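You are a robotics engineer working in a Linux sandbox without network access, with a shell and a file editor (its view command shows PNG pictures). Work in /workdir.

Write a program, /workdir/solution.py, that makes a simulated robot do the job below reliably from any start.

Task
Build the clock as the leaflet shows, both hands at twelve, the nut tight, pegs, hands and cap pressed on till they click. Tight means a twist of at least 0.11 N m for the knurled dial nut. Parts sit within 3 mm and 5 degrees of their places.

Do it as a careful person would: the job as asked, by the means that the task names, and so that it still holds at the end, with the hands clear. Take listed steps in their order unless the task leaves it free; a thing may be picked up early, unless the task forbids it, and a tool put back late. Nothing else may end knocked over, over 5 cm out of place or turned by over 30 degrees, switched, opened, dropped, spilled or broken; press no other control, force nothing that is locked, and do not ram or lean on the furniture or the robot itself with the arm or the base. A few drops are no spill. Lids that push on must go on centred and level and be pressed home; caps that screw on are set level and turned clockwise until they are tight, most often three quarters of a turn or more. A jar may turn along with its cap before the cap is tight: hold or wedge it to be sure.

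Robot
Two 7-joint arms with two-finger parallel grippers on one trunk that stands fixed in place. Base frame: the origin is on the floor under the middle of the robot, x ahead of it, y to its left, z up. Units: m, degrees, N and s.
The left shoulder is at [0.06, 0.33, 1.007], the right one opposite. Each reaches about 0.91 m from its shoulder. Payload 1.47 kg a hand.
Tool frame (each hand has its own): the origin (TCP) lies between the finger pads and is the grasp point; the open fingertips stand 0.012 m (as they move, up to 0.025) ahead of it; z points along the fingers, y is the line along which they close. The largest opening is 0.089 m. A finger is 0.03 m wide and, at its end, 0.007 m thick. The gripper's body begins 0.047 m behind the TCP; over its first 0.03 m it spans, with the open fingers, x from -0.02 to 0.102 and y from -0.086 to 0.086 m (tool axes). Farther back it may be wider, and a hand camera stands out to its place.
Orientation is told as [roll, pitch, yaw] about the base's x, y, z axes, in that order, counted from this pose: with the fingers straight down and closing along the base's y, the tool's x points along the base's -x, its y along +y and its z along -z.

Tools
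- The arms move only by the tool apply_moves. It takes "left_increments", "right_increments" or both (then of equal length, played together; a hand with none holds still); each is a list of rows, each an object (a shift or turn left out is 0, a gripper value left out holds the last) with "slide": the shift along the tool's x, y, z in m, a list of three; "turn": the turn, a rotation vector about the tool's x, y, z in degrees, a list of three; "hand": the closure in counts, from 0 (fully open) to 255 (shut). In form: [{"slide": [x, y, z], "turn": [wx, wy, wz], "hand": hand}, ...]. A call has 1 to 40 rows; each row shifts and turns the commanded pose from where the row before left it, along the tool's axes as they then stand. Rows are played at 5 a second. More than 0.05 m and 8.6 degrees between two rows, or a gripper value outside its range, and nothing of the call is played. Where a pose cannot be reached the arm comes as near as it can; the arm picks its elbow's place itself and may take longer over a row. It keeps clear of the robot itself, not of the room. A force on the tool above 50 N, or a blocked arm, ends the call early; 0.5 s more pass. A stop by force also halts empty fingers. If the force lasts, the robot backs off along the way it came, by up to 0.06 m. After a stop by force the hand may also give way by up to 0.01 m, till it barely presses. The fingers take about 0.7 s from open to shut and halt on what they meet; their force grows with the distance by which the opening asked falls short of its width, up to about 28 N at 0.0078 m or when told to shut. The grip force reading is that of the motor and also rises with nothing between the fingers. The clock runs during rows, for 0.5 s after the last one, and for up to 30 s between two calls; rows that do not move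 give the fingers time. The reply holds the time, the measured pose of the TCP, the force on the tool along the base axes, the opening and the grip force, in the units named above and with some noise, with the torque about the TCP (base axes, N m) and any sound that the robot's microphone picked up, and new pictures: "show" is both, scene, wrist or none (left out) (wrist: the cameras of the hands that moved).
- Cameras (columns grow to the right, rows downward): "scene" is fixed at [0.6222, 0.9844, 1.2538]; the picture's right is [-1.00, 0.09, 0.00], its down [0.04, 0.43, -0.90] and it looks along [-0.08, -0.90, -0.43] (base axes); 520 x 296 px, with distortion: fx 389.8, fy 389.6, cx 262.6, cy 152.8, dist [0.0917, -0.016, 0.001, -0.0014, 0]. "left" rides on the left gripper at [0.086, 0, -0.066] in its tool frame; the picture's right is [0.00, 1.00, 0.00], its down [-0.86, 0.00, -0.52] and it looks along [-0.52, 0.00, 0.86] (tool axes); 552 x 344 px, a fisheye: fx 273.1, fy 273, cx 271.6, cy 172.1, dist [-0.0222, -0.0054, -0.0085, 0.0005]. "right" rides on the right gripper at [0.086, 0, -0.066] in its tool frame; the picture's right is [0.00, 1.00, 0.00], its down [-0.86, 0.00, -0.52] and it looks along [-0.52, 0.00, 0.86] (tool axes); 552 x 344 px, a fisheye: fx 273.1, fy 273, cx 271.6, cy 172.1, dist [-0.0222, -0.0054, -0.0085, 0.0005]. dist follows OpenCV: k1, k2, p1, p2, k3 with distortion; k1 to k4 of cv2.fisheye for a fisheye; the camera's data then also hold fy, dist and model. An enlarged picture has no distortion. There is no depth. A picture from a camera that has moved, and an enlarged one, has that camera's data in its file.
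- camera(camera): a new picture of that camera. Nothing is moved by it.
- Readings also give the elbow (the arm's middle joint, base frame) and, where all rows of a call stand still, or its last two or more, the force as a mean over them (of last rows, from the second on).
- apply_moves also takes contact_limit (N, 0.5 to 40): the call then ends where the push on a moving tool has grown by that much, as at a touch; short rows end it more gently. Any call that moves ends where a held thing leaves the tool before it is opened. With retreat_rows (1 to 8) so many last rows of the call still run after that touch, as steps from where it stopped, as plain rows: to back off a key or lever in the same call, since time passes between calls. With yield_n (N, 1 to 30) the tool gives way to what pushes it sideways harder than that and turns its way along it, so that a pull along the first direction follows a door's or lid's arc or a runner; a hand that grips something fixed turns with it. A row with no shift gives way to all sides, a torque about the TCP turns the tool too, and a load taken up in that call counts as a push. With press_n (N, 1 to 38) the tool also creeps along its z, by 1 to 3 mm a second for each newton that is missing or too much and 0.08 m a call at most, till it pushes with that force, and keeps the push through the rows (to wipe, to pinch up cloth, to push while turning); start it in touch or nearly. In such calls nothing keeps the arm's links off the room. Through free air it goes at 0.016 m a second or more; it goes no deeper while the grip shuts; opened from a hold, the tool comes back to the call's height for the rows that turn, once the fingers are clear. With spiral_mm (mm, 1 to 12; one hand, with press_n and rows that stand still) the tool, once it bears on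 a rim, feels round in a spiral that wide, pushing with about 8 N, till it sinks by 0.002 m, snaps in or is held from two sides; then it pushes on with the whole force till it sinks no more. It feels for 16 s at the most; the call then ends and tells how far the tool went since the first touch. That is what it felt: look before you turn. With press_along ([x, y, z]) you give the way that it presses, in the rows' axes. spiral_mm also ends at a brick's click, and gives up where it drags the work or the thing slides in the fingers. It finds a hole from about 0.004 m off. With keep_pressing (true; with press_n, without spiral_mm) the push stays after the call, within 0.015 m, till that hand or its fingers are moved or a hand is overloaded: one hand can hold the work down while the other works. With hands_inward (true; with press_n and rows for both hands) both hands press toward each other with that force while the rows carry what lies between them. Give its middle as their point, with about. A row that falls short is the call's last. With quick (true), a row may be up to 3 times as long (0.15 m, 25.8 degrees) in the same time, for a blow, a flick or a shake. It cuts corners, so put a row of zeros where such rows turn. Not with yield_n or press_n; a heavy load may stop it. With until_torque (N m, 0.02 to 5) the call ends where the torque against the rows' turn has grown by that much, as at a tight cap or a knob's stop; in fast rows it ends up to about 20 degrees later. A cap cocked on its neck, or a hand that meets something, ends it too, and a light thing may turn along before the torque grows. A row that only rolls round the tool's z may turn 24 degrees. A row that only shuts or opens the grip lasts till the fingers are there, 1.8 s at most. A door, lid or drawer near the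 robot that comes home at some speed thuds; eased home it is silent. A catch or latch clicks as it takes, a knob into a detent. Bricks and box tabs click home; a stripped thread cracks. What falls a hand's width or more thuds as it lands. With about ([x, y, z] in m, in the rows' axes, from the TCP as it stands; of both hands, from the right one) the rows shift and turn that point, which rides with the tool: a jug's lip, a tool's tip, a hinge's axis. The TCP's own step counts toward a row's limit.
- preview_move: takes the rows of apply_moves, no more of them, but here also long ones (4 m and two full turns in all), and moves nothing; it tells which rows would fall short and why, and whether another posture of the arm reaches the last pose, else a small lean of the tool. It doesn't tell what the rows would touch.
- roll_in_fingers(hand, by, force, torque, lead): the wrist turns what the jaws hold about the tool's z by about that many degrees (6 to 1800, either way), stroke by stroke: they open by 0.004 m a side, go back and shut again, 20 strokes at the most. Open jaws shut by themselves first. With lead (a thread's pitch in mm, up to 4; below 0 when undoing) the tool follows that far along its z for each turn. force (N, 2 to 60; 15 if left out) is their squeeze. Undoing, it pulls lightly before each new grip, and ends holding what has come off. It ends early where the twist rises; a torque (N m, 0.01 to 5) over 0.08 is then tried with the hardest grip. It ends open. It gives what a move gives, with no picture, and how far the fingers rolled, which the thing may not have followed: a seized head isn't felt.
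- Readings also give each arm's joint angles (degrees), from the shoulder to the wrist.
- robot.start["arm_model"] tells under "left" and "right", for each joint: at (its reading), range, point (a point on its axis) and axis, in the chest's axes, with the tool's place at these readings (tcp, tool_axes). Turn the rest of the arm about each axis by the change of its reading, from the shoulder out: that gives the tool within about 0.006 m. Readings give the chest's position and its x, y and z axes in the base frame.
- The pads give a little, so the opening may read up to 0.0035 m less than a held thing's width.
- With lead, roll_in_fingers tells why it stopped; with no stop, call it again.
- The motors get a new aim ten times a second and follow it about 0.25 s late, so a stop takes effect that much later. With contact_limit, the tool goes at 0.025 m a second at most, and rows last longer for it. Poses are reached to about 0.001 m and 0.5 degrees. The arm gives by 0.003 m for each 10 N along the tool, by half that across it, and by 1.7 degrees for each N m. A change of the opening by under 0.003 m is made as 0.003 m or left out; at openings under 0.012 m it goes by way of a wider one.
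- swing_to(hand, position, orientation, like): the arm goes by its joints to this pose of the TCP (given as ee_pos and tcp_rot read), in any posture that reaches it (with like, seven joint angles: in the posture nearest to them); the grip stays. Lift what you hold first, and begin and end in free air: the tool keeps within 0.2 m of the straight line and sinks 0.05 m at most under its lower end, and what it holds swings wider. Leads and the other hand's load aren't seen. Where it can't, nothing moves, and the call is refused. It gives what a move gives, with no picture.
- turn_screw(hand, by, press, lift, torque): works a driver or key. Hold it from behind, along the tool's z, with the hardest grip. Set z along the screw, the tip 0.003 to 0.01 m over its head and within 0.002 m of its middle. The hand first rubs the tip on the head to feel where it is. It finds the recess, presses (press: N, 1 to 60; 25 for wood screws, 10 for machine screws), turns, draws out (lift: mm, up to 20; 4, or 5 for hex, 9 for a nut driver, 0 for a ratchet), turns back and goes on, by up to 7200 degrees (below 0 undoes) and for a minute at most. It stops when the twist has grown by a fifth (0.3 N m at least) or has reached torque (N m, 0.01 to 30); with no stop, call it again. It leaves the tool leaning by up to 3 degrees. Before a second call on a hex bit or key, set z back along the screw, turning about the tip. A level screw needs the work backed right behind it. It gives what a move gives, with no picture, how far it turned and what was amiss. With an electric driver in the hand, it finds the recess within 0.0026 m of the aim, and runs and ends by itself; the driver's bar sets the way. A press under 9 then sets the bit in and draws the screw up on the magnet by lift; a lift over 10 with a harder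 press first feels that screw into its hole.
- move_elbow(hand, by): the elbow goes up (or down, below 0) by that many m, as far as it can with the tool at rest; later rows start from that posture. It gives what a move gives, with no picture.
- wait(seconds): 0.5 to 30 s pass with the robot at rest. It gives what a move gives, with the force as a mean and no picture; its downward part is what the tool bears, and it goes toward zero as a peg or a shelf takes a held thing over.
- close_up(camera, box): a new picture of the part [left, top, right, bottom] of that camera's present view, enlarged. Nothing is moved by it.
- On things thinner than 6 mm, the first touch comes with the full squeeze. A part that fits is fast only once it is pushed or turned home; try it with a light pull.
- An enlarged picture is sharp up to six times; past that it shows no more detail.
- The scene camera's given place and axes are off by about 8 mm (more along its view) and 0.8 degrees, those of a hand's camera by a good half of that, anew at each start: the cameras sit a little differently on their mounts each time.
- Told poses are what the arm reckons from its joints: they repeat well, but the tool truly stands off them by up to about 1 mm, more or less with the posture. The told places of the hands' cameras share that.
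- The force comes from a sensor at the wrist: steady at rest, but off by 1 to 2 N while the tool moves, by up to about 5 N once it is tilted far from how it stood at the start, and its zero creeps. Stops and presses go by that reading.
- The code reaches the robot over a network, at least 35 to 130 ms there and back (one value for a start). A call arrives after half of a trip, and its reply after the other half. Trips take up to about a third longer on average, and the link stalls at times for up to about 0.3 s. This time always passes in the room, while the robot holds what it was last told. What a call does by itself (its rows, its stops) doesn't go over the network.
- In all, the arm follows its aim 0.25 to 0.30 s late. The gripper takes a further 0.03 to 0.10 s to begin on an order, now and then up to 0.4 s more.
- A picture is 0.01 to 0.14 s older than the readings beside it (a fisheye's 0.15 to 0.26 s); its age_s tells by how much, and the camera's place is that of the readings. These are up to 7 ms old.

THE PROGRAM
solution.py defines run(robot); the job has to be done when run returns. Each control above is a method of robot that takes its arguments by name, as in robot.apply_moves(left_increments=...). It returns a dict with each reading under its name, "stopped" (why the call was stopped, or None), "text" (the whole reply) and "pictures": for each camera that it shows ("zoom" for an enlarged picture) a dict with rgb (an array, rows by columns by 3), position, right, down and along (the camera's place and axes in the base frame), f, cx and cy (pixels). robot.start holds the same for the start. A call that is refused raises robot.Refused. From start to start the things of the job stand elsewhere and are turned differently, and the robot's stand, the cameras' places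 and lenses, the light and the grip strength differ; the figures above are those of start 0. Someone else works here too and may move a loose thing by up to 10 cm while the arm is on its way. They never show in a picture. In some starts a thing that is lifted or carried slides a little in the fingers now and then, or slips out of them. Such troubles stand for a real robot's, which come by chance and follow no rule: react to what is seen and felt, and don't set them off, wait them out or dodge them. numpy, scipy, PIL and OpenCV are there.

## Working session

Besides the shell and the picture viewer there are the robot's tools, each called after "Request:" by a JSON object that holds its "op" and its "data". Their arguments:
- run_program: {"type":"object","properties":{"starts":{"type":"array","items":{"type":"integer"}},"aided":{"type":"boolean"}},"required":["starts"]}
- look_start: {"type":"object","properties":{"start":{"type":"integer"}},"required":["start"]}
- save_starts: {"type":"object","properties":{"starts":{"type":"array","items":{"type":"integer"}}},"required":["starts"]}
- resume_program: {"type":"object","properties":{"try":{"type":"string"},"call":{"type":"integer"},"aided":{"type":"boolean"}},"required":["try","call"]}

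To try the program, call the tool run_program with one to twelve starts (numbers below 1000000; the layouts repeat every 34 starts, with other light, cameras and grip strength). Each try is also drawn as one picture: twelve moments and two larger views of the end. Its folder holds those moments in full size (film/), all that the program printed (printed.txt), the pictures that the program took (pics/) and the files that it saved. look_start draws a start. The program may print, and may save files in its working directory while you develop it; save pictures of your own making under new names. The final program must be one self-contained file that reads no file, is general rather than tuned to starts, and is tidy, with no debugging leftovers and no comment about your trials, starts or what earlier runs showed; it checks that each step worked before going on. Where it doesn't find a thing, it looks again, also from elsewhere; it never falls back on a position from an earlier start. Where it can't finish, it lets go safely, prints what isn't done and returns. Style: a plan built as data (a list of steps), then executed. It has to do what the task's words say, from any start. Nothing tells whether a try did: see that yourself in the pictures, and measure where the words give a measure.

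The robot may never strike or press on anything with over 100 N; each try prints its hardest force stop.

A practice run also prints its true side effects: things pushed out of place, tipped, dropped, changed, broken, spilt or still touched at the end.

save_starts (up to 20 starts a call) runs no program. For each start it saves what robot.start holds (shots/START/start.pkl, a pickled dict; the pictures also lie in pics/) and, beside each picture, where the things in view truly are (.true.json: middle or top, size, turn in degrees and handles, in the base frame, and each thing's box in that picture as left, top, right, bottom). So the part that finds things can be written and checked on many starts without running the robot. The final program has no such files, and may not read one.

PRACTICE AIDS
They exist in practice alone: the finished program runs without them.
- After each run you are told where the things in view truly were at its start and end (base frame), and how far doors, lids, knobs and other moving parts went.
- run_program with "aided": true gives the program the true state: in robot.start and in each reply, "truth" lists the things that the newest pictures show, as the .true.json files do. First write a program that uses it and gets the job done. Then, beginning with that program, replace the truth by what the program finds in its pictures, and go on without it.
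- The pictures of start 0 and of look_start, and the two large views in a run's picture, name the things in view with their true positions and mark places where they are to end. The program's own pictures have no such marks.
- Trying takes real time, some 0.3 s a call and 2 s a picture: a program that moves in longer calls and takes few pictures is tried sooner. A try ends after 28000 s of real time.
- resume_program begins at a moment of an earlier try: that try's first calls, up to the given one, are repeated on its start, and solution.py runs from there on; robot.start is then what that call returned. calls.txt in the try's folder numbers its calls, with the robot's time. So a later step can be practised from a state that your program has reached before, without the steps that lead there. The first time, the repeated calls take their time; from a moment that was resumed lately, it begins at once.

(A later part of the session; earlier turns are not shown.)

```bash
cd /workdir && ls runs | grep 044; grep -n -B6 -A6 TROUBLE runs/044_start13/log.txt | grep -v "  spot" | cut -c1-150 | head -100
```

```text
044_start10
044_start11
044_start13
044_start15
044_start16
044_start18
044_start19
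044_start2
044_start3
044_start4
044_start6
106-[225 303s] close [0.9, 0.4, 0.0] 0.95 w 22.2 cost 1.40 ([-10.5, -0.1, 21.7], [105.5, 37.3, -65.1])
107-[230 310s] picked [0.7, -0.3, 0.6] w 14.8 [-0.8  0.   2.2] 28.0
108-[237 325s] laid [650.7, -385.4, 747.9] worth 5.9 [-0.2, -0.3, -0.9]
109-[251 341s] inspect orange peg ([652.8, -388.3, 746.9], [-69.6, -68.8, -70.0]) tilt 90 0.96 42.5
110-[254 346s] close [1.0, 0.1, 0.0] 1.0 w 4.8 cost 0.38 ([18.5, 0.0, 19.8], [-0.0, 90.2, -0.0])
111-[259 353s] picked [0.1, -0.3, -0.4] w 4.8 [-0.2 -0.1  0.2] 26.5
112:[263 359s] TROUBLE stopped (right hand): the held thing left the tool; the commanded pose is now the measured one
113-[272 371s] clock right [-0.1, -0.1, 0.0] 2.55
114-[273 371s] sits ([0.0, 0.0, 0.0], [0.0, 0.0, 0.0]) 0.0 0.0
115-[284 384s] inspect orange peg ([576.6, -296.5, 747.1], [124.8, -6.0, 124.5]) tilt 90 0.93 42.1
116-[284 384s] relocate  gap 3.9
117-[290 390s] close [0.5, -0.1, 0.0] 0.98 w 12.2 cost 0.39 ([-15.4, 0.0, 20.0], [0.1, 89.8, 0.1])
118-[294 396s] picked [-0.5, -0.2, -0.3] w 12.4 [-0.1  0.   0.5] 28.0
--
136-[399 545s] laid [574.7, -297.4, 747.9] worth 0.9 [0.6, 0.1, -1.8]
137-[413 562s] inspect orange peg ([574.6, -297.6, 746.9], [-119.7, -13.3, -121.5]) tilt 89 0.91 41.8
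138-[413 562s] relocate  gap 2.5
139-[419 570s] close [0.4, 0.1, 0.0] 0.97 w 12.2 cost 0.46 ([-15.6, 0.0, 22.8], [-0.0, 95.9, -0.0])
140-[423 576s] picked [0.7, -0.1, 0.3] w 12.4 [-0.2  0.  -0.2] 27.8
141-[428 585s] laid [602.7, -333.4, 747.8] worth 1.0 [-0.2, -0.4, 11.1]
142:[432 591s] TROUBLE stopped in row 4 (right hand): the held thing left the tool; the commanded pose is now the measured one
143-[441 602s] clock right [0.0, 0.1, 0.0] 2.56
144-[442 602s] sits ([0.0, 0.0, 0.0], [0.0, 0.0, 0.0]) 0.0 0.0
145-[453 614s] inspect orange peg ([649.9, -297.1, 747.1], [109.8, -30.9, 109.3]) tilt 90 0.93 41.4
146-[456 618s] close [0.3, 0.0, 0.0] 1.0 w 4.8 cost 0.38 ([18.5, 0.0, 19.8], [0.0, 89.7, 0.0])
147-[459 623s] picked [0.6, 0.0, 0.2] w 4.8 [-0.5 -0.1 -0.1] 26.0
148:[461 625s] TROUBLE stopped in row 4 (right hand): the held thing left the tool; the commanded pose is now the measured one
149-[469 634s] clock right [-0.3, 0.1, 0.0] 2.55
150-[470 634s] sits ([0.0, 0.0, 0.0], [0.0, 0.0, 0.0]) 0.0 0.0
--
199-[653 867s] SAVED 9 call 653
201-[669 885s] inspect orange peg ([626.6, -353.3, 747.2], [-109.7, -30.4, -109.8]) tilt 90 0.81 36.2
202-[669 885s] relocate  gap 3.4
203-[675 893s] close [0.4, 0.3, 0.0] 0.71 w 22.8 cost 0.97 ([9.7, -0.7, 20.1], [80.2, 61.5, -80.1])
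204-[678 898s] picked [-0.3, 0.2, 0.3] w 22.8 [ 0.  -0.1  0.3] 27.6
205:[681 904s] TROUBLE stopped (right hand): the held thing left the tool; the commanded pose is now the measured one
206-[689 912s] clock right [-0.1, 0.1, 0.0] 1.71
207-[690 912s] sits ([0.0, 0.0, 0.0], [0.0, 0.0, 0.0]) 0.0 0.0
209-[714 938s] inspect orange peg ([675.4, -389.7, 746.6], [-43.5, -82.1, -43.3]) tilt 90 0.95 42.6
210-[717 944s] close [1.1, -0.1, 0.0] 1.0 w 4.8 cost 0.38 ([18.5, 0.0, 19.8], [0.1, 90.0, 0.1])
211-[722 951s] picked [-0.7, 0.7, -0.7] w 4.8 [ 0.  -0.7 -0.2] 26.0
--
331-[1160 1548s] inspect teal peg ([600.6, -255.3, 747.2], [71.9, -68.6, 70.6]) tilt 91 0.94 41.6
332-[1160 1548s] relocate  gap 1.6
333-[1166 1556s] close [0.8, 0.2, 0.0] 0.85 w 22.0 cost 0.40 ([12.0, 1.3, 20.0], [-68.7, 68.5, 69.6])
334-[1171 1563s] picked [0.6, 0.0, 0.9] w 22.4 [ 0.1 -0.2  1. ] 27.6
335:[1173 1566s] TROUBLE stopped in row 4 (right hand): the held thing left the tool; the commanded pose is now the measured one
336-[1181 1574s] clock right [0.2, 0.2, 0.0] 1.45
337-[1182 1574s] sits ([0.0, 0.0, 0.0], [0.0, 0.0, 0.0]) 0.0 0.0
338-[1193 1587s] inspect teal peg ([596.4, -260.3, 750.6], [-127.4, -126.7, 0.3]) tilt 180 0.94 26.1
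339-[1193 1587s] relocate tips gap 3.3
340-[1199 1595s] close [0.7, 0.3, 0.0] 1.0 w 4.7 cost 0.71 ([-10.7, 0.0, 28.2], [1.6, 5.0, 30.0])
341-[1204 1602s] picked [-0.3, -0.6, 0.9] w 4.8 [ 0.5 -0.4  0.9] 26.1
--
389-[1416 1882s] close [0.2, -0.1, 0.0] 1.0 w 12.2 cost 0.22 ([4.4, 0.0, 20.1], [-127.8, -0.0, 126.7])
390-[1421 1889s] picked [0.4, 0.1, -0.5] w 12.4 [ 0.5 -0.7  0.5] 28.2
391-[1426 1900s] laid [609.4, -401.5, 747.8] worth 8.2 [0.6, -0.5, -1.0]
392-[1440 1918s] inspect teal peg ([609.8, -401.8, 747.1], [0.2, -90.0, 0.2]) tilt 90 0.98 42.0
393-[1444 1925s] close [0.4, 0.1, 0.0] 1.0 w 4.8 cost 0.38 ([18.5, 0.0, 19.8], [-0.0, 90.0, -0.0])
394-[1447 1930s] picked [0.5, -0.1, 0.2] w 4.8 [ 0.6 -0.9  0.4] 26.4
395:[1449 1933s] TROUBLE stopped in row 4 (right hand): the held thing left the tool; the commanded pose is now the measured one
396-[1458 1944s] clock right [0.1, 0.2, 0.0] 1.53
397-[1459 1944s] sits ([0.0, 0.0, 0.0], [0.0, 0.0, 0.0]) 0.0 0.0
399-[1483 1974s] inspect teal peg ([583.0, -402.2, 746.8], [126.9, -0.5, 127.2]) tilt 90 1.0 41.0
400-[1486 1977s] close [0.2, -0.2, 0.0] 1.0 w 4.8 cost 0.38 ([18.5, 0.0, 19.8], [0.0, 90.1, 0.0])
401-[1489 1982s] picked [0.3, -0.1, -0.3] w 4.8 [ 0.8 -0.9  0.3] 26.5
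```

```bash
cd /workdir && grep -v "  spot" runs/044_start18/log.txt | grep -n -B8 -A14 "left the tool" | cut -c1-170; grep -v "  spot" runs/044_start11/log.txt | grep -n -B4 -A8 "left the tool" | cut -c1-170; cat dev/cl.py
```

```text
194-[877 1226s] sits ([-1.0, 0.3, 0.8], [0.0, 0.0, -0.5]) 0.55 28.9
195-[877 1226s] ===== 15 press a teal peg in at 8 cpu 44
196-[877 1226s] SAVED 15 call 877
197-[893 1246s] inspect teal peg ([532.0, -112.8, 762.7], [-30.3, -85.4, -30.2]) tilt 89 0.95 46.2
198-[893 1246s] relocate  gap 3.7
199-[899 1255s] close [-0.2, -0.5, 0.0] 1.0 w 22.2 cost 0.97 ([9.0, 0.5, 19.4], [35.7, 85.5, -34.8])
200-[902 1261s] picked [0.0, 0.2, 0.3] w 15.7 [-1.2  1.2  0.2] 27.7
201-[907 1270s] laid [561.9, -217.2, 762.6] worth 4.6 [0.4, -2.3, 8.9]
202:[911 1276s] TROUBLE stopped in row 4 (right hand): the held thing left the tool; the commanded pose is now the measured one
203-[920 1289s] clock right [-0.2, 0.1, 0.0] 2.68
204-[921 1289s] sits ([0.0, 0.0, 0.0], [0.0, 0.0, 0.0]) 0.0 0.0
205-[932 1302s] inspect teal peg ([604.9, -240.6, 762.2], [-94.8, -48.9, -94.4]) tilt 90 0.85 42.4
206-[932 1302s] relocate  gap 5.3
207-[938 1309s] close [-0.3, 0.1, 0.0] 0.91 w 24.5 cost 0.48 ([-11.0, -1.4, 19.3], [69.0, 69.2, -69.5])
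208-[941 1314s] picked [0.1, 0.3, -0.3] w 24.3 [ 0.3 -0.3 -0.2] 28.3
209-[946 1324s] laid [633.9, -153.2, 762.7] worth 8.4 [-0.1, -0.3, -6.8]
210-[960 1342s] inspect teal peg ([634.8, -152.7, 756.1], [-59.1, -75.1, -59.2]) tilt 90 0.97 46.1
211-[963 1346s] close [0.1, -0.3, 0.0] 1.0 w 5.4 cost 0.38 ([18.5, 0.0, 19.3], [-0.0, 90.1, -0.0])
212-[968 1354s] picked [-0.1, 0.6, -0.6] w 5.1 [ 0.  -0.4  0.2] 26.0
213-[974 1362s] in hand [-0.2, 0.1, 0.0] [ 0.4  0.7 -0. ] 0.98
214-[979 1371s] meet [600.4, -199.1, 864.4] [-0.2, 0.7, 0.0] 0.98 tilt 30 [ -12.8   27.     4.1  116.1   77.4   64.3 -172.3] [ 25.3  52.6   2.1  79.9 -83.2 -40.2  20. ]
215-[981 1375s] taken [0.5, -0.1, -0.7] w 13.4 [-0.7 -0.6 -0.6]
216-[986 1384s] REFUSED swing_to it found no way there; nothing moved
10-[63 72s] SAVED 3 call 63
11-[79 93s] inspect movement ([556.8, 238.8, 742.7], [0.2, -0.4, 4.5]) tilt 0 0.76 56.3
12-[82 97s] close [0.4, 0.0, 0.0] 0.69 w 57.9 cost 0.02 ([-11.9, 0.0, 31.5], [-174.6, -0.1, -42.9])
13-[85 102s] picked [-0.3, 0.5, -0.3] w 57.6 [ 0.  -1.  -0.2] 27.8
14:[86 104s] TROUBLE stopped in row 4 (left hand): the held thing left the tool; the commanded pose is now the measured one
15-[97 118s] clock right [0.2, -0.3, 0.0] 2.72
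16-[98 118s] sits ([0.0, 0.4, 0.2], [-0.0, -0.0, 4.3]) 0.02 0.4
17-[111 133s] inspect movement ([557.2, 239.1, 742.5], [-0.1, -0.6, 4.4]) tilt 1 0.7 54.7
18-[114 138s] close [0.0, 0.2, 0.0] 0.7 w 57.9 cost 0.10 ([-14.1, 0.0, 31.9], [169.3, -0.1, 60.7])
19-[119 145s] picked [0.5, 0.9, -0.2] w 57.6 [ 0.5 -0.5 -0.3] 27.6
20-[121 148s] REFUSED swing_to it found no way there; nothing moved
21-[125 154s] clock left [-0.3, 0.4, 0.0] 2.6
22-[126 154s] in hand [0.1, 0.1, 0.0] [0.1 0.5 0.4] 0.67
"""cl.py run first last: calls in brief"""
import sys; sys.path.insert(0,'/workdir/dev')
from load import *
C=calls(sys.argv[1])
for i in range(int(sys.argv[2]),min(int(sys.argv[3])+1,len(C))):
    n,kw,r=C[i]; s=kw.get('hand') or ('left' if 'left_increments' in kw else 'right' if 'right_increments' in kw else None)
    if s is None: print(i,n); continue
    o={k:(np.round(v,3).tolist() if not isinstance(v,(str,bool)) else v) for k,v in kw.items() if 'increments' not in k and k!='hand' and (k!='like' or 'refused' in r)}
    if n=='swing_to' and 'refused' not in r: o={}
    print(i,n[:5],s[0],len(kw.get(s+'_increments',[])),o or '',*([r['refused']] if 'refused' in r else [r[s+'_ee_pos'],r[s+'_tcp_rot'],'F',r[s+'_force'],'w',r[s+'_opening'],*([np.round(r[s+'_joint angles']).astype(int).tolist()] if len(sys.argv)>4 else []),(r['stopped'] or '')[:50]]))
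```

```bash
cd /workdir && python dev/cl.py 044_start18 899 922 | cut -c1-190; python dev/cl.py 044_start13 257 274 | cut -c1-190;  python dev/cl.py 044_start13 423 443 | cut -c1-190; python dev/cl.py 044_start11 83 92 | cut -c1-190
```

```text
899 close_up
900 apply r 5  [0.5325, -0.1223, 0.8004] [0.0, 0.2, -83.8] F [-0.2, -0.1, -0.2] w 0.0307 
901 apply r 8 {'contact_limit': 3} [0.5327, -0.1221, 0.7821] [0.0, 0.2, -83.3] F [0.0, 0.1, 0.0] w 0.0307 
902 apply r 2  [0.5323, -0.122, 0.7824] [-0.2, -0.1, -83.4] F [-1.2, 1.2, 0.2] w 0.0157 
903 apply r 4  [0.5327, -0.1219, 0.7999] [-0.3, -0.1, -83.5] F [-0.5, -0.2, -4.1] w 0.0157 
904 apply r 4  [0.532, -0.1222, 0.8796] [-0.3, 0.3, -83.0] F [0.0, -0.2, -4.4] w 0.0157 
905 swing r 0  [0.554, -0.2189, 0.8803] [0.3, 0.1, -135.9] F [-1.1, 5.5, -1.4] w 0.016 
906 apply r 4  [0.5561, -0.2263, 0.8115] [-0.2, 0.0, -136.5] F [0.4, 0.3, -2.9] w 0.016 
907 apply r 17 {'contact_limit': 2.5} [0.5556, -0.2251, 0.7912] [-0.1, 0.0, -136.8] F [0.1, 0.0, -2.2] w 0.016 stopped in row 10 (right hand): the force on the t
908 apply r 6  [0.5555, -0.2249, 0.831] [-0.3, -0.1, -136.7] F [0.4, -0.4, -3.3] w 0.016 
909 apply r 2  [0.5553, -0.2246, 0.8798] [-0.2, -0.1, -136.7] F [0.5, -0.3, -3.1] w 0.0157 
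910 swing r 0  [0.6182, -0.2173, 0.8795] [0.0, -0.1, -146.2] F [-0.1, 1.2, -3.1] w 0.0157 
911 apply r 4  [0.6175, -0.2181, 0.8123] [0.0, 0.1, -146.5] F [-0.3, -0.2, -0.1] w 0.0 stopped in row 4 (right hand): the held thing left
912 apply l 2  [0.4605, 0.4799, 1.0072] [-0.4, 25.1, 179.8] F [-0.2, -0.2, -0.6] w 0.0208 
913 apply r 2  [0.6177, -0.2173, 0.8123] [0.0, 0.1, -146.5] F [-0.3, -0.2, 0.2] w 0.0 
914 apply r 2  [0.6177, -0.2173, 0.8123] [0.0, 0.1, -146.5] F [-0.2, -0.5, 0.2] w 0.0061 
915 apply l 3  [0.4606, 0.4798, 1.0072] [-0.4, 25.1, 179.8] F [-0.1, -0.3, -0.6] w 0.0208 
916 apply r 8  [0.618, -0.2175, 0.8691] [0.0, 0.1, -146.5] F [-0.1, -0.3, -0.2] w 0.0061 
917 apply r 1  [0.6173, -0.2177, 0.8786] [0.0, 0.1, -146.5] F [0.0, -0.5, -0.1] w 0.0061 
918 swing r 0  [0.5719, -0.0055, 0.9645] [-0.1, 20.1, -148.3] F [0.0, -0.8, 0.0] w 0.0061 
919 apply r 4  [0.5705, -0.003, 0.9646] [0.0, 20.1, -148.3] F [-0.2, -1.1, -0.7] w 0.0061 
920 close_up
921 close_up
922 swing r 0  [0.5127, -0.1195, 0.8837] [0.1, 26.2, -168.6] F [-0.4, -0.7, 0.0] w 0.0061 
257 apply r 2  [0.6533, -0.4062, 0.7847] [0.0, 0.1, -90.7] F [-0.1, 0.3, 0.7] w 0.0124 
258 apply r 8 {'contact_limit': 3} [0.6535, -0.407, 0.7663] [0.0, 0.1, -90.7] F [-0.1, 0.2, -0.1] w 0.0124 
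259 apply r 2  [0.6536, -0.407, 0.7663] [0.0, 0.1, -90.7] F [-0.2, -0.1, 0.2] w 0.0048 
260 apply r 4  [0.6538, -0.4069, 0.7851] [0.0, 0.1, -90.7] F [-0.2, 0.1, 0.2] w 0.0048 
261 apply r 4  [0.6531, -0.4073, 0.8647] [-0.1, 0.1, -90.7] F [-0.1, 0.0, 0.2] w 0.0048 
262 apply r 1  [0.6533, -0.4073, 0.8864] [0.0, 0.1, -90.7] F [-0.3, 0.2, 0.5] w 0.0048 
263 swing r 0  [0.5735, -0.3055, 0.8665] [32.5, 38.9, -58.6] F [-2.5, 1.3, 0.1] w 0.0 stopped (right hand): the held thing left the tool
264 apply l 2  [0.4604, 0.4803, 1.0074] [0.2, 25.1, -179.8] F [-0.8, 0.1, 0.2] w 0.044 
265 apply r 2  [0.5743, -0.3039, 0.8675] [32.5, 38.8, -58.3] F [-2.2, 1.3, 0.7] w 0.0 
266 apply r 2  [0.5743, -0.3038, 0.8675] [32.5, 38.8, -58.3] F [-2.2, 1.6, 0.1] w 0.006 
267 apply l 3  [0.4604, 0.4802, 1.0074] [0.2, 25.1, -179.8] F [-0.8, 0.2, 0.1] w 0.044 
268 apply r 3  [0.5743, -0.3039, 0.8675] [32.5, 38.8, -58.3] F [-2.2, 1.4, 0.4] w 0.006 
269 swing r 0  [0.5857, -0.2073, 0.875] [-6.6, 21.2, -112.7] F [-0.9, 0.5, 0.2] w 0.006 
270 swing r 0  [0.6027, -0.0564, 0.9446] [0.1, 19.9, -153.0] F [-1.2, 0.9, 0.5] w 0.006 
271 apply r 4  [0.6038, -0.0569, 0.9443] [0.1, 19.8, -153.0] F [-0.8, 0.9, 0.7] w 0.006 
272 close_up
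273 close_up
274 swing r 0  [0.4899, -0.2005, 0.8703] [-0.1, 26.0, -176.8] F [-1.1, 1.1, 0.6] w 0.006 
423 apply r 2  [0.5928, -0.2938, 0.7686] [-0.5, -4.9, -167.1] F [-0.2, 0.0, -0.2] w 0.0124 
424 apply r 4  [0.5929, -0.2935, 0.7861] [-0.5, -4.9, -167.1] F [-0.8, -0.4, -0.5] w 0.0124 
425 apply r 4  [0.5927, -0.293, 0.8673] [-0.5, -5.0, -167.1] F [-0.4, -0.2, -0.3] w 0.0124 
426 swing r 0  [0.6164, -0.3213, 0.8674] [0.0, -4.9, -137.4] F [0.0, -0.2, -0.2] w 0.0124 
427 apply r 4  [0.6154, -0.3212, 0.7989] [0.0, -4.9, -137.5] F [-0.2, -0.1, 0.1] w 0.0124 
428 apply r 17 {'contact_limit': 2.5} [0.6159, -0.3215, 0.7806] [0.0, -4.9, -137.5] F [-0.4, -0.1, 0.3] w 0.0124 stopped in row 10 (right hand): the force on the t
429 apply r 6  [0.6158, -0.3212, 0.8201] [0.0, -4.9, -137.5] F [-0.1, -0.6, -0.3] w 0.0124 
430 apply r 2  [0.6158, -0.3206, 0.8678] [0.0, -4.9, -137.4] F [-0.8, -0.3, -0.2] w 0.0124 
431 swing r 0  [0.6666, -0.3058, 0.8666] [0.0, -5.0, 152.7] F [-0.6, 0.2, -0.5] w 0.0124 
432 apply r 4  [0.6665, -0.3056, 0.7997] [0.0, -4.9, 152.8] F [-0.7, -0.1, -0.5] w 0.0 stopped in row 4 (right hand): the held thing left
433 apply l 2  [0.4606, 0.4802, 1.0075] [0.2, 25.1, -179.8] F [-0.3, 0.1, 0.2] w 0.044 
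434 apply r 2  [0.6665, -0.3056, 0.7998] [0.0, -4.9, 152.8] F [-0.8, -0.1, -0.4] w 0.0 
435 apply r 2  [0.6665, -0.3056, 0.7998] [0.0, -4.9, 152.8] F [-0.9, -0.3, -0.3] w 0.006 
436 apply l 3  [0.4606, 0.4802, 1.0075] [0.2, 25.1, -179.8] F [-0.1, 0.0, 0.4] w 0.044 
437 apply r 8  [0.6665, -0.3058, 0.857] [0.0, -4.9, 152.8] F [-0.2, -0.4, 0.0] w 0.006 
438 apply r 1  [0.6663, -0.3057, 0.866] [0.0, -5.0, 152.8] F [-0.2, -0.4, -0.5] w 0.006 
439 swing r 0  [0.6025, -0.056, 0.9446] [0.2, 20.1, -153.1] F [-1.6, 1.4, 0.4] w 0.006 
440 apply r 4  [0.6041, -0.0571, 0.9441] [0.0, 20.1, -152.8] F [-1.5, 0.8, 0.4] w 0.006 
441 close_up
442 close_up
443 swing r 0  [0.5827, -0.2011, 0.8697] [-0.1, 26.1, -177.9] F [-1.4, 0.8, 0.6] w 0.006 
83 apply l 5  [0.5528, 0.2384, 0.7941] [-0.1, 28.2, -175.9] F [0.3, -0.8, -0.2] w 0.0684 
84 apply l 8 {'contact_limit': 3} [0.5535, 0.2393, 0.776] [-0.2, 28.2, -175.9] F [0.4, -0.8, 0.0] w 0.0684 
85 apply l 2  [0.5527, 0.239, 0.7758] [0.2, 27.8, -175.7] F [0.0, -1.0, -0.2] w 0.0576 
86 apply l 4  [0.5529, 0.2389, 0.7938] [0.1, 27.8, -175.8] F [0.3, -0.9, 0.0] w 0.0076 stopped in row 4 (left hand): the held thing left 
87 apply l 2  [0.5529, 0.2391, 0.7938] [0.1, 27.8, -175.8] F [0.1, -0.9, -0.1] w 0.0076 
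88 apply l 2  [0.5529, 0.2391, 0.7939] [0.1, 27.8, -175.8] F [0.3, -0.7, -0.3] w 0.0144 
89 apply r 2  [0.4592, -0.4804, 1.007] [0.1, 25.1, 179.9] F [0.1, -0.4, 0.4] w 0.0295 
90 apply l 9  [0.5528, 0.2389, 0.8613] [0.1, 27.8, -175.7] F [0.3, -0.8, -0.2] w 0.0144 
91 apply r 3  [0.4592, -0.4804, 1.007] [0.1, 25.1, 179.9] F [0.0, -0.4, 0.5] w 0.0295 
92 apply l 1  [0.5526, 0.2392, 0.8709] [0.1, 27.7, -175.7] F [0.1, -0.5, -0.2] w 0.0144 
```

```bash
cd /workdir && grep -v "  spot\|SAVED\|clock\|sits\|in hand\|hole\|face\|feel\|press \[" runs/044_start18/log.txt | grep "=====\|inspect\|laid\|TROUBLE\|picked" | cut -c1-120 | sed -n 12,100p
```

```text
[217 301s] inspect orange peg ([587.9, -220.3, 762.3], [-50.9, -79.4, -50.7]) tilt 90 0.89 44.1
[225 317s] picked [0.0, -0.1, 0.6] w 14.1 [0.  0.  0.3] 27.7
[230 328s] laid [617.9, -177.2, 762.7] worth 5.3 [1.0, 0.6, -0.5]
[244 345s] inspect orange peg ([615.3, -178.5, 762.4], [9.9, -89.9, 9.9]) tilt 90 0.96 46.7
[255 360s] picked [-0.4, -0.7, 0.5] w 15.4 [ 0.3 -0.1  0.5] 27.7
[260 370s] laid [561.9, -209.2, 762.7] worth 4.6 [-0.5, 1.1, -0.8]
[274 389s] inspect orange peg ([560.8, -208.9, 762.1], [78.6, -63.3, 77.9]) tilt 90 0.95 46.2
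[284 404s] picked [0.1, 0.1, -0.3] w 13.4 [0.  0.3 0.1] 27.8
[289 414s] laid [613.9, -169.2, 762.7] worth 4.3 [0.1, 0.1, -0.6]
[303 431s] inspect orange peg ([614.3, -168.6, 762.8], [33.6, -84.8, 33.8]) tilt 89 0.97 42.0
[311 445s] picked [-0.3, -0.1, -0.1] w 5.1 [-0.2  0.   0. ] 26.6
[359 516s] ===== 7 press an orange peg in at 3 cpu 23
[375 536s] inspect orange peg ([624.1, -104.7, 763.1], [34.9, -85.6, 34.7]) tilt 91 0.84 43.1
[384 553s] picked [0.0, 0.3, 0.0] w 25.0 [0.1 0.  0.5] 28.0
[389 562s] laid [561.9, -181.2, 762.7] worth 6.6 [-0.3, 0.5, 0.0]
[403 581s] inspect orange peg ([561.6, -180.6, 762.0], [56.4, -76.8, 56.1]) tilt 90 0.95 45.3
[411 594s] picked [0.1, -0.7, -0.5] w 5.1 [ 0.1 -0.2  0.6] 26.6
[458 662s] ===== 8 press an orange peg in at 6 cpu 30
[474 682s] inspect orange peg ([672.6, -340.6, 761.9], [73.4, -66.9, 73.0]) tilt 90 0.88 46.5
[482 695s] picked [0.1, -0.3, -0.1] w 5.1 [-0.1  0.   0.3] 26.7
[529 762s] ===== 9 press an orange peg in at 9 cpu 32
[545 784s] inspect orange peg ([532.3, -187.3, 771.3], [0.8, -0.9, 89.0]) tilt 1 0.98 27.6
[551 792s] picked [0.0, -0.8, -0.6] w 14.1 [ 0.1 -0.6  0.4] 27.9
[582 832s] ===== 10 press a teal peg in at 1 cpu 34
[596 848s] inspect teal peg ([650.0, -190.2, 771.7], [0.6, -1.1, 89.2]) tilt 1 0.94 30.3
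[604 859s] picked [-0.4, -0.2, -0.1] w 13.4 [-0.2 -0.4  0.6] 27.8
[637 900s] ===== 11 press a teal peg in at 2 cpu 35
[651 919s] inspect teal peg ([592.3, -135.4, 771.7], [-0.0, 2.2, 89.6]) tilt 2 0.94 30.4
[659 930s] picked [-0.2, 0.3, 0.4] w 14.1 [-0.2 -0.6  0.4] 27.9
[688 966s] ===== 12 press a teal peg in at 4 cpu 37
[702 983s] inspect teal peg ([590.8, -188.6, 771.4], [3.1, 1.3, 90.8]) tilt 3 0.93 30.5
[708 992s] picked [0.1, -0.2, 0.6] w 13.4 [-0.2 -0.8  0.1] 27.8
[737 1028s] ===== 13 press a teal peg in at 5 cpu 39
[751 1046s] inspect teal peg ([635.4, -223.4, 762.7], [108.5, -32.3, 108.5]) tilt 90 0.94 45.9
[759 1057s] picked [0.1, 0.3, 0.2] w 5.1 [-0.4  0.   0.4] 26.0
[806 1125s] ===== 14 press a teal peg in at 7 cpu 41
[822 1148s] inspect teal peg ([580.1, -282.3, 762.5], [-118.6, -16.9, -118.6]) tilt 90 0.93 42.1
[830 1159s] picked [-0.5, -0.4, 0.9] w 5.1 [ 0.1 -0.4  0. ] 26.3
[877 1226s] ===== 15 press a teal peg in at 8 cpu 44
[893 1246s] inspect teal peg ([532.0, -112.8, 762.7], [-30.3, -85.4, -30.2]) tilt 89 0.95 46.2
[902 1261s] picked [0.0, 0.2, 0.3] w 15.7 [-1.2  1.2  0.2] 27.7
[907 1270s] laid [561.9, -217.2, 762.6] worth 4.6 [0.4, -2.3, 8.9]
[911 1276s] TROUBLE stopped in row 4 (right hand): the held thing left the tool; the commanded pose is now the measured 
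[932 1302s] inspect teal peg ([604.9, -240.6, 762.2], [-94.8, -48.9, -94.4]) tilt 90 0.85 42.4
[941 1314s] picked [0.1, 0.3, -0.3] w 24.3 [ 0.3 -0.3 -0.2] 28.3
[946 1324s] laid [633.9, -153.2, 762.7] worth 8.4 [-0.1, -0.3, -6.8]
[960 1342s] inspect teal peg ([634.8, -152.7, 756.1], [-59.1, -75.1, -59.2]) tilt 90 0.97 46.1
[968 1354s] picked [-0.1, 0.6, -0.6] w 5.1 [ 0.  -0.4  0.2] 26.0
[1014 1419s] ===== 16 press a teal peg in at 10 cpu 50
[1039 1451s] inspect teal peg ([457.0, -440.7, 762.7], [113.3, -24.0, 114.9]) tilt 89 0.99 47.2
[1049 1466s] picked [-0.2, -0.2, -0.1] w 24.3 [-0.1 -0.6  0.1] 28.0
[1054 1477s] laid [548.3, -143.8, 762.6] worth 8.2 [-0.3, -0.3, -6.1]
[1068 1495s] inspect teal peg ([547.2, -143.8, 755.5], [-58.1, -75.9, -58.0]) tilt 90 0.91 44.9
[1076 1507s] picked [-0.2, 0.5, -0.5] w 5.1 [-0.3 -0.2  0. ] 26.3
[1122 1570s] ===== 17 press a teal peg in at 11 cpu 54
[1151 1610s] inspect teal peg ([567.5, -10.8, 784.9], [117.4, -20.5, 115.8]) tilt 91 0.37 22.6
[1207 1684s] inspect teal peg ([572.0, -12.5, 789.2], [-125.8, -127.7, -1.3]) tilt 179 0.67 24.8
[1252 1744s] inspect teal peg ([597.4, -40.9, 784.5], [-77.7, -64.0, -77.3]) tilt 90 0.37 22.7
[1264 1761s] inspect teal peg ([572.1, -12.5, 789.2], [126.9, 126.3, 1.3]) tilt 179 0.65 24.5
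[1276 1778s] inspect teal peg ([567.2, -10.5, 784.8], [117.9, -18.6, 117.0]) tilt 90 0.38 22.8
[1276 1778s] TROUBLE no teal peg is found
[1311 1820s] inspect teal peg ([567.5, -11.0, 785.3], [118.0, -19.6, 116.2]) tilt 91 0.39 22.5
[1415 1963s] inspect teal peg ([567.3, -10.7, 784.6], [117.9, -18.6, 117.0]) tilt 90 0.36 22.3
[1427 1980s] inspect teal peg ([572.2, -12.5, 789.3], [125.1, 127.7, 1.1]) tilt 179 0.65 24.3
[1427 1980s] TROUBLE no teal peg is found
[1462 2022s] inspect teal peg ([566.9, -11.8, 784.9], [123.9, -8.2, 122.8]) tilt 90 0.34 21.6
[1518 2097s] inspect teal peg ([572.0, -12.5, 789.4], [-125.8, -127.6, -1.3]) tilt 179 0.71 24.9
[1541 2130s] inspect teal peg ([591.3, 83.6, 790.6], [128.3, 125.9, -2.1]) tilt 179 0.62 22.9
[1575 2176s] inspect teal peg ([572.2, -12.4, 789.0], [124.3, 128.3, 0.4]) tilt 179 0.73 24.6
[1587 2193s] inspect teal peg ([567.3, -10.6, 784.8], [117.9, -18.8, 117.0]) tilt 90 0.38 23.4
[1587 2193s] TROUBLE no teal peg is found
[1622 2238s] inspect teal peg ([567.1, -11.9, 784.7], [123.0, -9.8, 122.0]) tilt 90 0.35 21.9
[1670 2306s] inspect teal peg ([590.2, 88.6, 786.0], [77.6, -63.8, 77.3]) tilt 90 0.36 22.4
[1690 2333s] inspect teal peg ([572.0, -12.6, 789.4], [-125.0, -128.8, -1.8]) tilt 179 0.76 24.6
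[1750 2417s] inspect teal peg ([567.2, -10.5, 784.8], [117.4, -19.5, 116.5]) tilt 90 0.35 23.1
[1762 2434s] inspect teal peg ([572.1, -12.7, 789.2], [125.4, 127.9, 1.4]) tilt 179 0.72 24.7
[1762 2434s] TROUBLE no teal peg is found
[1841 2540s] inspect teal peg ([572.2, -12.4, 789.1], [-127.6, -125.8, -0.7]) tilt 179 0.68 24.7
[1875 2587s] inspect teal peg ([567.1, -10.9, 784.8], [117.8, -18.5, 117.3]) tilt 90 0.37 22.6
[1887 2604s] inspect teal peg ([572.0, -12.6, 789.1], [125.0, 127.7, 1.3]) tilt 178 0.76 24.6
[1887 2604s] TROUBLE no teal peg is found
```

```bash
cd /workdir && cat dev/sh.py; ls runs/044_start18/*over* | tr '\n' ' ' | sed 's#runs/044_start18/##g' | cut -c1-1200
```

```text
"""sh.py run [first last] [n] [size]: montage of the debug pictures"""
import sys; sys.path.insert(0,'/workdir/dev')
from load import *
d=rundir(sys.argv[1]); a=sys.argv[2:]
lo,hi=(int(a[0]),int(a[1])) if a else (0,10**6)
fs=[f for f in sorted(glob.glob(d+'/d[0-9]*.jpg')) if lo<=int(os.path.basename(f)[1:5])<=hi and (len(a)<5 or any(w in f for w in a[4].split(',')))]
ims=[]
for f in fs[:40]:
    im=cv2.imread(f)[:,:,::-1].copy(); cv2.putText(im,os.path.basename(f)[1:-4],(4,22),0,0.8,(255,255,0),2); ims.append(im)
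print(len(fs)); grid(ims,int(a[2]) if len(a)>2 else 4,'/workdir/v/a.png',int(a[3]) if len(a)>3 else 400)
d0057_over.jpg d0060_over.jpg d0068_over.jpg d0110_over.jpg d0113_over.jpg d0206_over.jpg d0364_over.jpg d0463_over.jpg d0534_over.jpg d0585_over.jpg d0640_over.jpg d0691_over.jpg d0740_over.jpg d0811_over.jpg d0882_over.jpg d1019_over.jpg d1022_over.jpg d1025_over.jpg d1028_over.jpg d1127_over.jpg d1130_over.jpg d1133_over.jpg d1136_over.jpg d1139_over.jpg d1156_over.jpg d1159_over.jpg d1164_over.jpg d1167_over.jpg d1172_over.jpg d1175_over.jpg d1178_over.jpg d1181_over.jpg d1184_over.jpg d1187_over.jpg d1192_over.jpg d1195_over.jpg d1210_over.jpg d1213_over.jpg d1218_over.jpg d1221_over.jpg d1237_over.jpg d1240_over.jpg d1287_over.jpg d1290_over.jpg d1293_over.jpg d1296_over.jpg d1299_over.jpg d1316_over.jpg d1319_over.jpg d1324_over.jpg d1327_over.jpg d1332_over.jpg d1335_over.jpg d1338_over.jpg d1341_over.jpg d1344_over.jpg d1347_over.jpg d1352_over.jpg d1355_over.jpg d1358_over.jpg d1361_over.jpg d1366_over.jpg d1369_over.jpg d1400_over.jpg d1403_over.jpg d1438_over.jpg d1441_over.jpg d1444_over.jpg d1447_over.jpg d1450_over.jpg d1467_over.jpg d1470_over.jpg d1475_over.jpg d1478_over.jpg d1483_over.jpg d1486_over.jpg d1489_over.jpg d1492_over.jpg d1495_over.jpg d1498_over.jpg 
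```

```bash
cd /workdir && python dev/sh.py 044_start18 880 1030 4 420 over,close,inspect
```

```text
11
```

View /workdir/v/a.png

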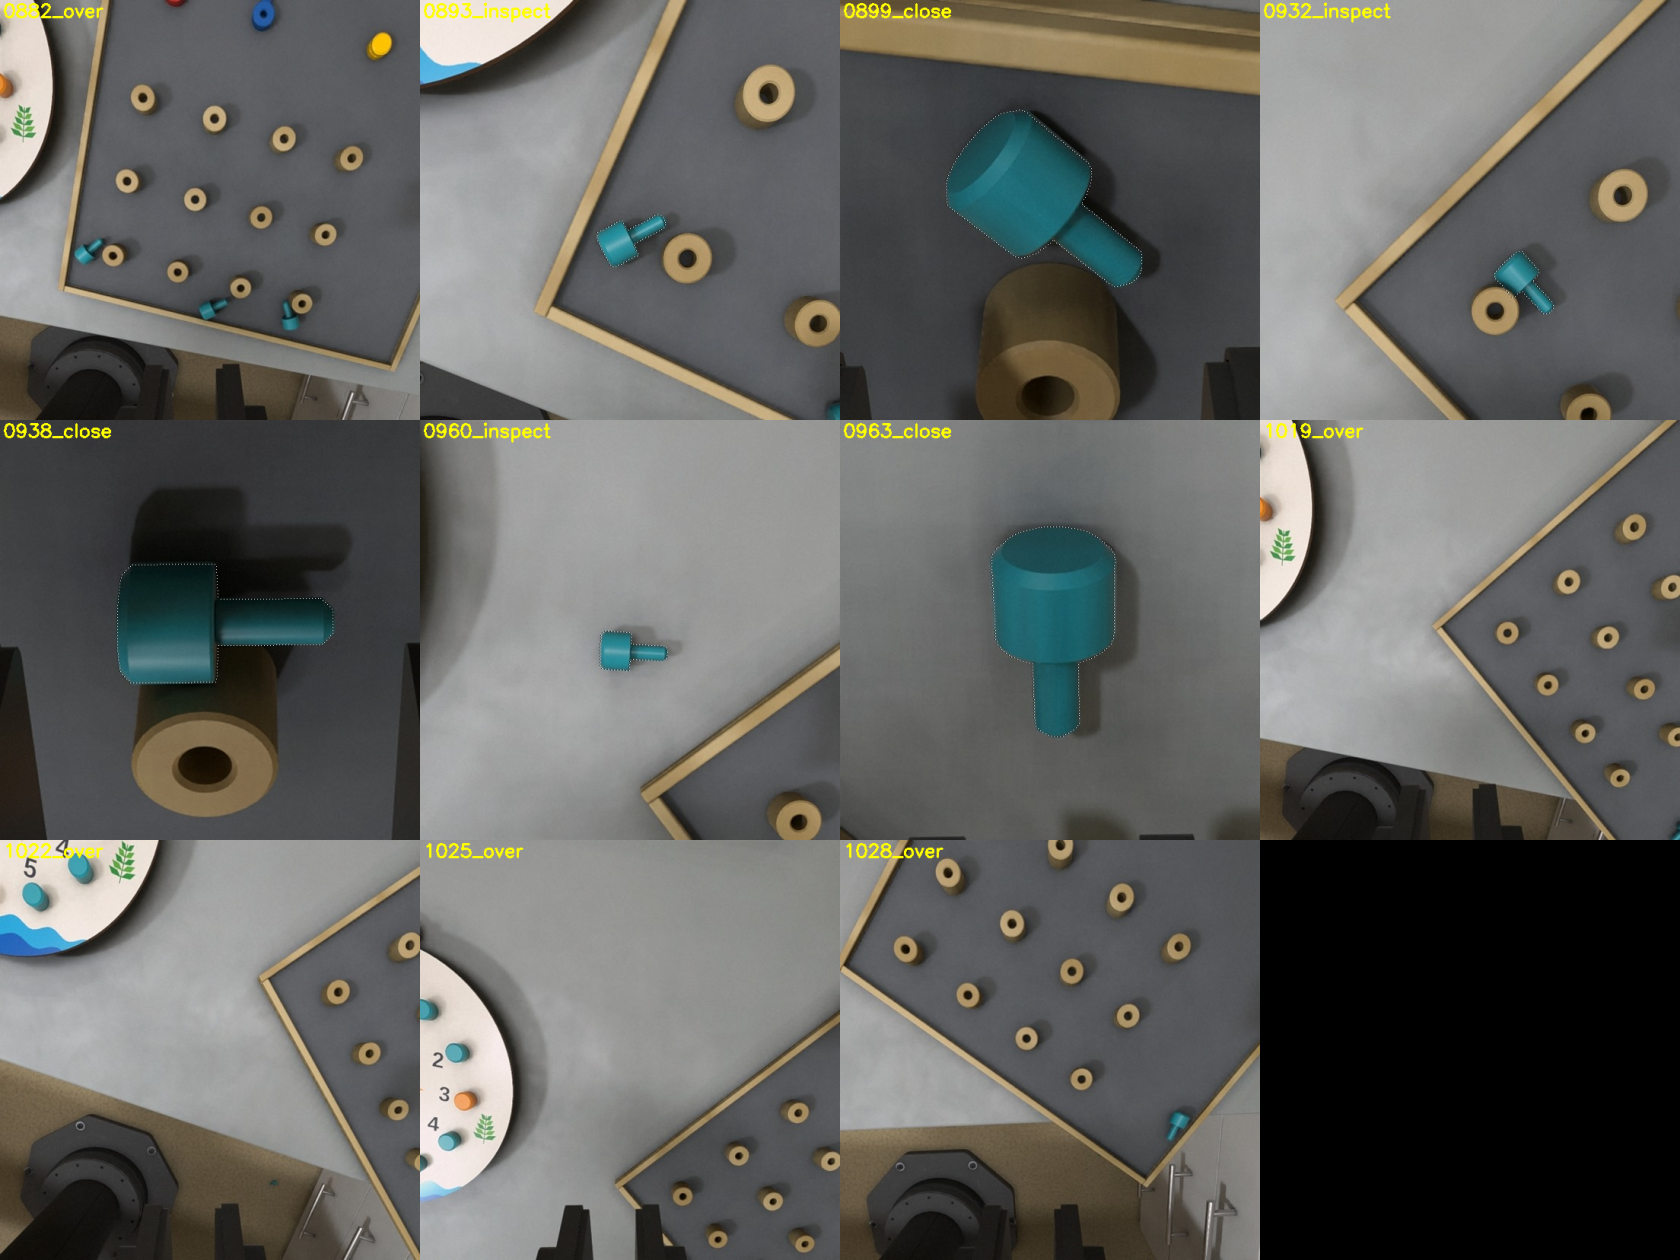

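```bash
cd /workdir && grep -c "left the tool" runs/04[234]_start*/log.txt | tr '\n' ' ' | sed 's#runs/##g; s#/log.txt##g'; echo; grep -v "  spot\|SAVED\|clock\|sits\|in hand\|hole\|face\|feel\|press \[" runs/044_start2/log.txt | grep -A40 "===== 13" | cut -c1-130; grep -B5 -A3 "blocked" runs/044_start2/log.txt runs/044_start6/log.txt | cut -c1-190
```

```text
042_start12:0 042_start4:0 042_start6:0 042_start7:0 042_start8:0 042_start9:0 043_start10:0 043_start12:0 043_start13:0 043_start14:0 043_start15:1 043_start16:0 043_start17:1 043_start2:0 043_start3:0 043_start4:0 043_start6:0 043_start8:0 044_start10:0 044_start11:1 044_start13:6 044_start15:0 044_start16:2 044_start18:1 044_start19:1 044_start2:0 044_start3:0 044_start4:0 044_start6:0 
[776 1058s] ===== 13 press a teal peg in at 5 cpu 32
[792 1079s] inspect teal peg ([540.4, -228.7, 755.7], [84.4, -59.7, 83.0]) tilt 91 0.95 44.2
[792 1079s] relocate  gap 3.0
[798 1089s] close [0.2, 0.4, 0.0] 0.99 w 13.0 cost 0.58 ([-15.7, 0.0, 19.5], [0.2, 88.9, 0.2])
[802 1095s] picked [0.0, -0.4, -0.3] w 13.2 [ 1.1  0.1 -1.1] 27.8
[807 1105s] laid [614.2, -124.5, 756.9] worth 2.4 [-0.1, -0.1, -1.6]
[821 1121s] inspect teal peg ([613.7, -124.7, 755.9], [-126.6, -1.2, -126.8]) tilt 90 0.99 44.1
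[821 1121s] relocate  gap 3.4
[826 1128s] close [0.2, 0.0, 0.0] 0.98 w 13.0 cost 0.42 ([-15.7, 0.0, 19.7], [-0.0, 90.1, -0.0])
[831 1135s] picked [-0.5, 1.0, 0.1] w 13.2 [ 1.   0.1 -1.3] 27.8
[836 1144s] laid [558.2, -128.5, 756.8] worth 1.5 [0.4, 0.5, -0.9]
[850 1161s] inspect teal peg ([557.9, -128.0, 755.9], [-121.0, -11.8, -121.8]) tilt 90 0.98 43.4
[850 1161s] relocate  gap 3.5
[856 1168s] close [0.0, -0.2, 0.0] 0.99 w 13.0 cost 0.40 ([-15.7, 0.0, 19.7], [0.0, 90.4, 0.0])
[859 1172s] picked [-0.4, 0.4, 0.0] w 13.2 [ 0.9  0.7 -1.1] 27.6
[864 1182s] laid [614.2, -124.5, 756.8] worth 2.4 [0.1, -0.3, -1.0]
[878 1198s] inspect teal peg ([614.2, -125.0, 755.8], [-126.7, -1.7, -126.6]) tilt 90 0.98 43.8
[878 1198s] relocate  gap 3.5
[883 1204s] close [0.3, 0.1, 0.0] 0.98 w 13.0 cost 0.42 ([-15.7, 0.0, 19.7], [-0.1, 90.0, -0.1])
[888 1211s] picked [-0.6, -0.5, 0.3] w 13.2 [ 1.   0.4 -0.8] 27.9
[893 1221s] laid [558.2, -128.5, 756.8] worth 1.5 [0.1, 0.6, -0.8]
[907 1239s] inspect teal peg ([558.2, -128.1, 756.2], [-121.6, -11.8, -121.3]) tilt 90 0.98 43.9
[907 1239s] relocate  gap 3.8
[913 1246s] close [0.4, 0.0, 0.0] 0.99 w 13.0 cost 0.40 ([-15.7, 0.0, 19.7], [0.0, 89.9, 0.0])
[918 1254s] picked [0.4, 0.5, -0.6] w 13.2 [ 1.2  0.4 -1.1] 27.5
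[923 1264s] laid [614.2, -124.5, 756.8] worth 2.4 [0.7, 0.0, -0.5]
[925 1267s] TROUBLE the teal peg does not come to lie so that it can be taken
[945 1290s] inspect teal peg ([614.6, -124.7, 755.9], [-126.8, -1.5, -126.7]) tilt 90 0.98 43.9
[945 1290s] relocate  gap 4.0
[950 1296s] close [0.3, 0.2, 0.0] 0.98 w 13.0 cost 0.42 ([-15.7, 0.0, 19.7], [-0.1, 89.9, -0.1])
[955 1303s] picked [-0.4, 0.1, 0.1] w 13.2 [ 1.1  0.2 -1. ] 28.2
[960 1312s] laid [558.2, -128.5, 756.8] worth 1.5 [0.0, 0.3, -1.2]
[974 1329s] inspect teal peg ([557.6, -128.4, 755.8], [-120.5, -12.2, -121.9]) tilt 89 0.96 43.7
[974 1329s] relocate  gap 3.4
[980 1335s] close [0.0, 0.1, 0.0] 0.99 w 13.0 cost 0.40 ([-15.7, 0.0, 19.7], [-0.0, 90.6, -0.0])
[984 1341s] picked [0.3, -0.6, 0.2] w 13.2 [ 1.2 -0.1 -1. ] 28.2
[989 1350s] laid [614.2, -124.5, 756.8] worth 2.4 [-0.3, -0.4, -0.9]
[1003 1367s] inspect teal peg ([614.2, -124.9, 755.8], [-126.9, -1.1, -126.4]) tilt 90 1.0 44.1
[1003 1367s] relocate  gap 3.4
[1008 1373s] close [-0.2, -0.1, 0.0] 0.98 w 13.0 cost 0.42 ([-15.7, 0.0, 19.6], [0.1, 89.8, 0.1])
[1013 1380s] picked [0.0, -0.1, 0.1] w 13.2 [ 1.  -0.3 -1. ] 28.2
runs/044_start2/log.txt-[219 293s] picked [-0.2, -0.6, -0.2] w 13.2 [0.8 0.2 0.4] 28.8
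runs/044_start2/log.txt-[224 300s] hole [[0.9, 0.1, 0.0]]
runs/044_start2/log.txt-[225 300s] in hand [0.1, -0.1, 0.1] [ 1.1 -0.   0. ] 0.95
runs/044_start2/log.txt-[227 303s] face -0.9
runs/044_start2/log.txt-[233 310s] feel [0.0, 0.0, 0.0] [0.2, 0.0, 9.5] through 11.0
runs/044_start2/log.txt:[247 330s] TROUBLE stopped in row 4 (right hand): the arm was blocked; the commanded pose is now the measured one
runs/044_start2/log.txt-[256 341s] clock right [-0.7, -0.5, 0.0] 7.66
runs/044_start2/log.txt-[257 341s] sits ([1.5, -0.6, 1.6], [0.0, -0.0, -0.5]) 0.5 32.0
runs/044_start2/log.txt-[265 356s] fingertips tilt 10 height 2.2
--
runs/044_start6/log.txt-[315 429s] REFUSED swing_to it found no way there; nothing moved
runs/044_start6/log.txt-[319 434s] hole [[-0.2, -0.2, 0.0]]
runs/044_start6/log.txt-[320 434s] in hand [0.2, 0.0, 0.1] [-0. -0. -0.] 0.99
runs/044_start6/log.txt-[322 437s] face 0.7
runs/044_start6/log.txt-[325 441s] feel [0.0, 0.0, 0.0] [-0.3, 0.4, 11.7] through 12.8
runs/044_start6/log.txt:[339 461s] TROUBLE stopped in row 4 (left hand): the arm was blocked; the commanded pose is now the measured one
runs/044_start6/log.txt-[348 474s] clock left [-0.4, 0.6, 0.0] 3.71
runs/044_start6/log.txt-[349 474s] sits ([-0.7, -0.8, 1.4], [0.0, -0.0, -0.1]) 0.86 22.3
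runs/044_start6/log.txt-[355 488s] fingertips tilt 10 height 4.2
```

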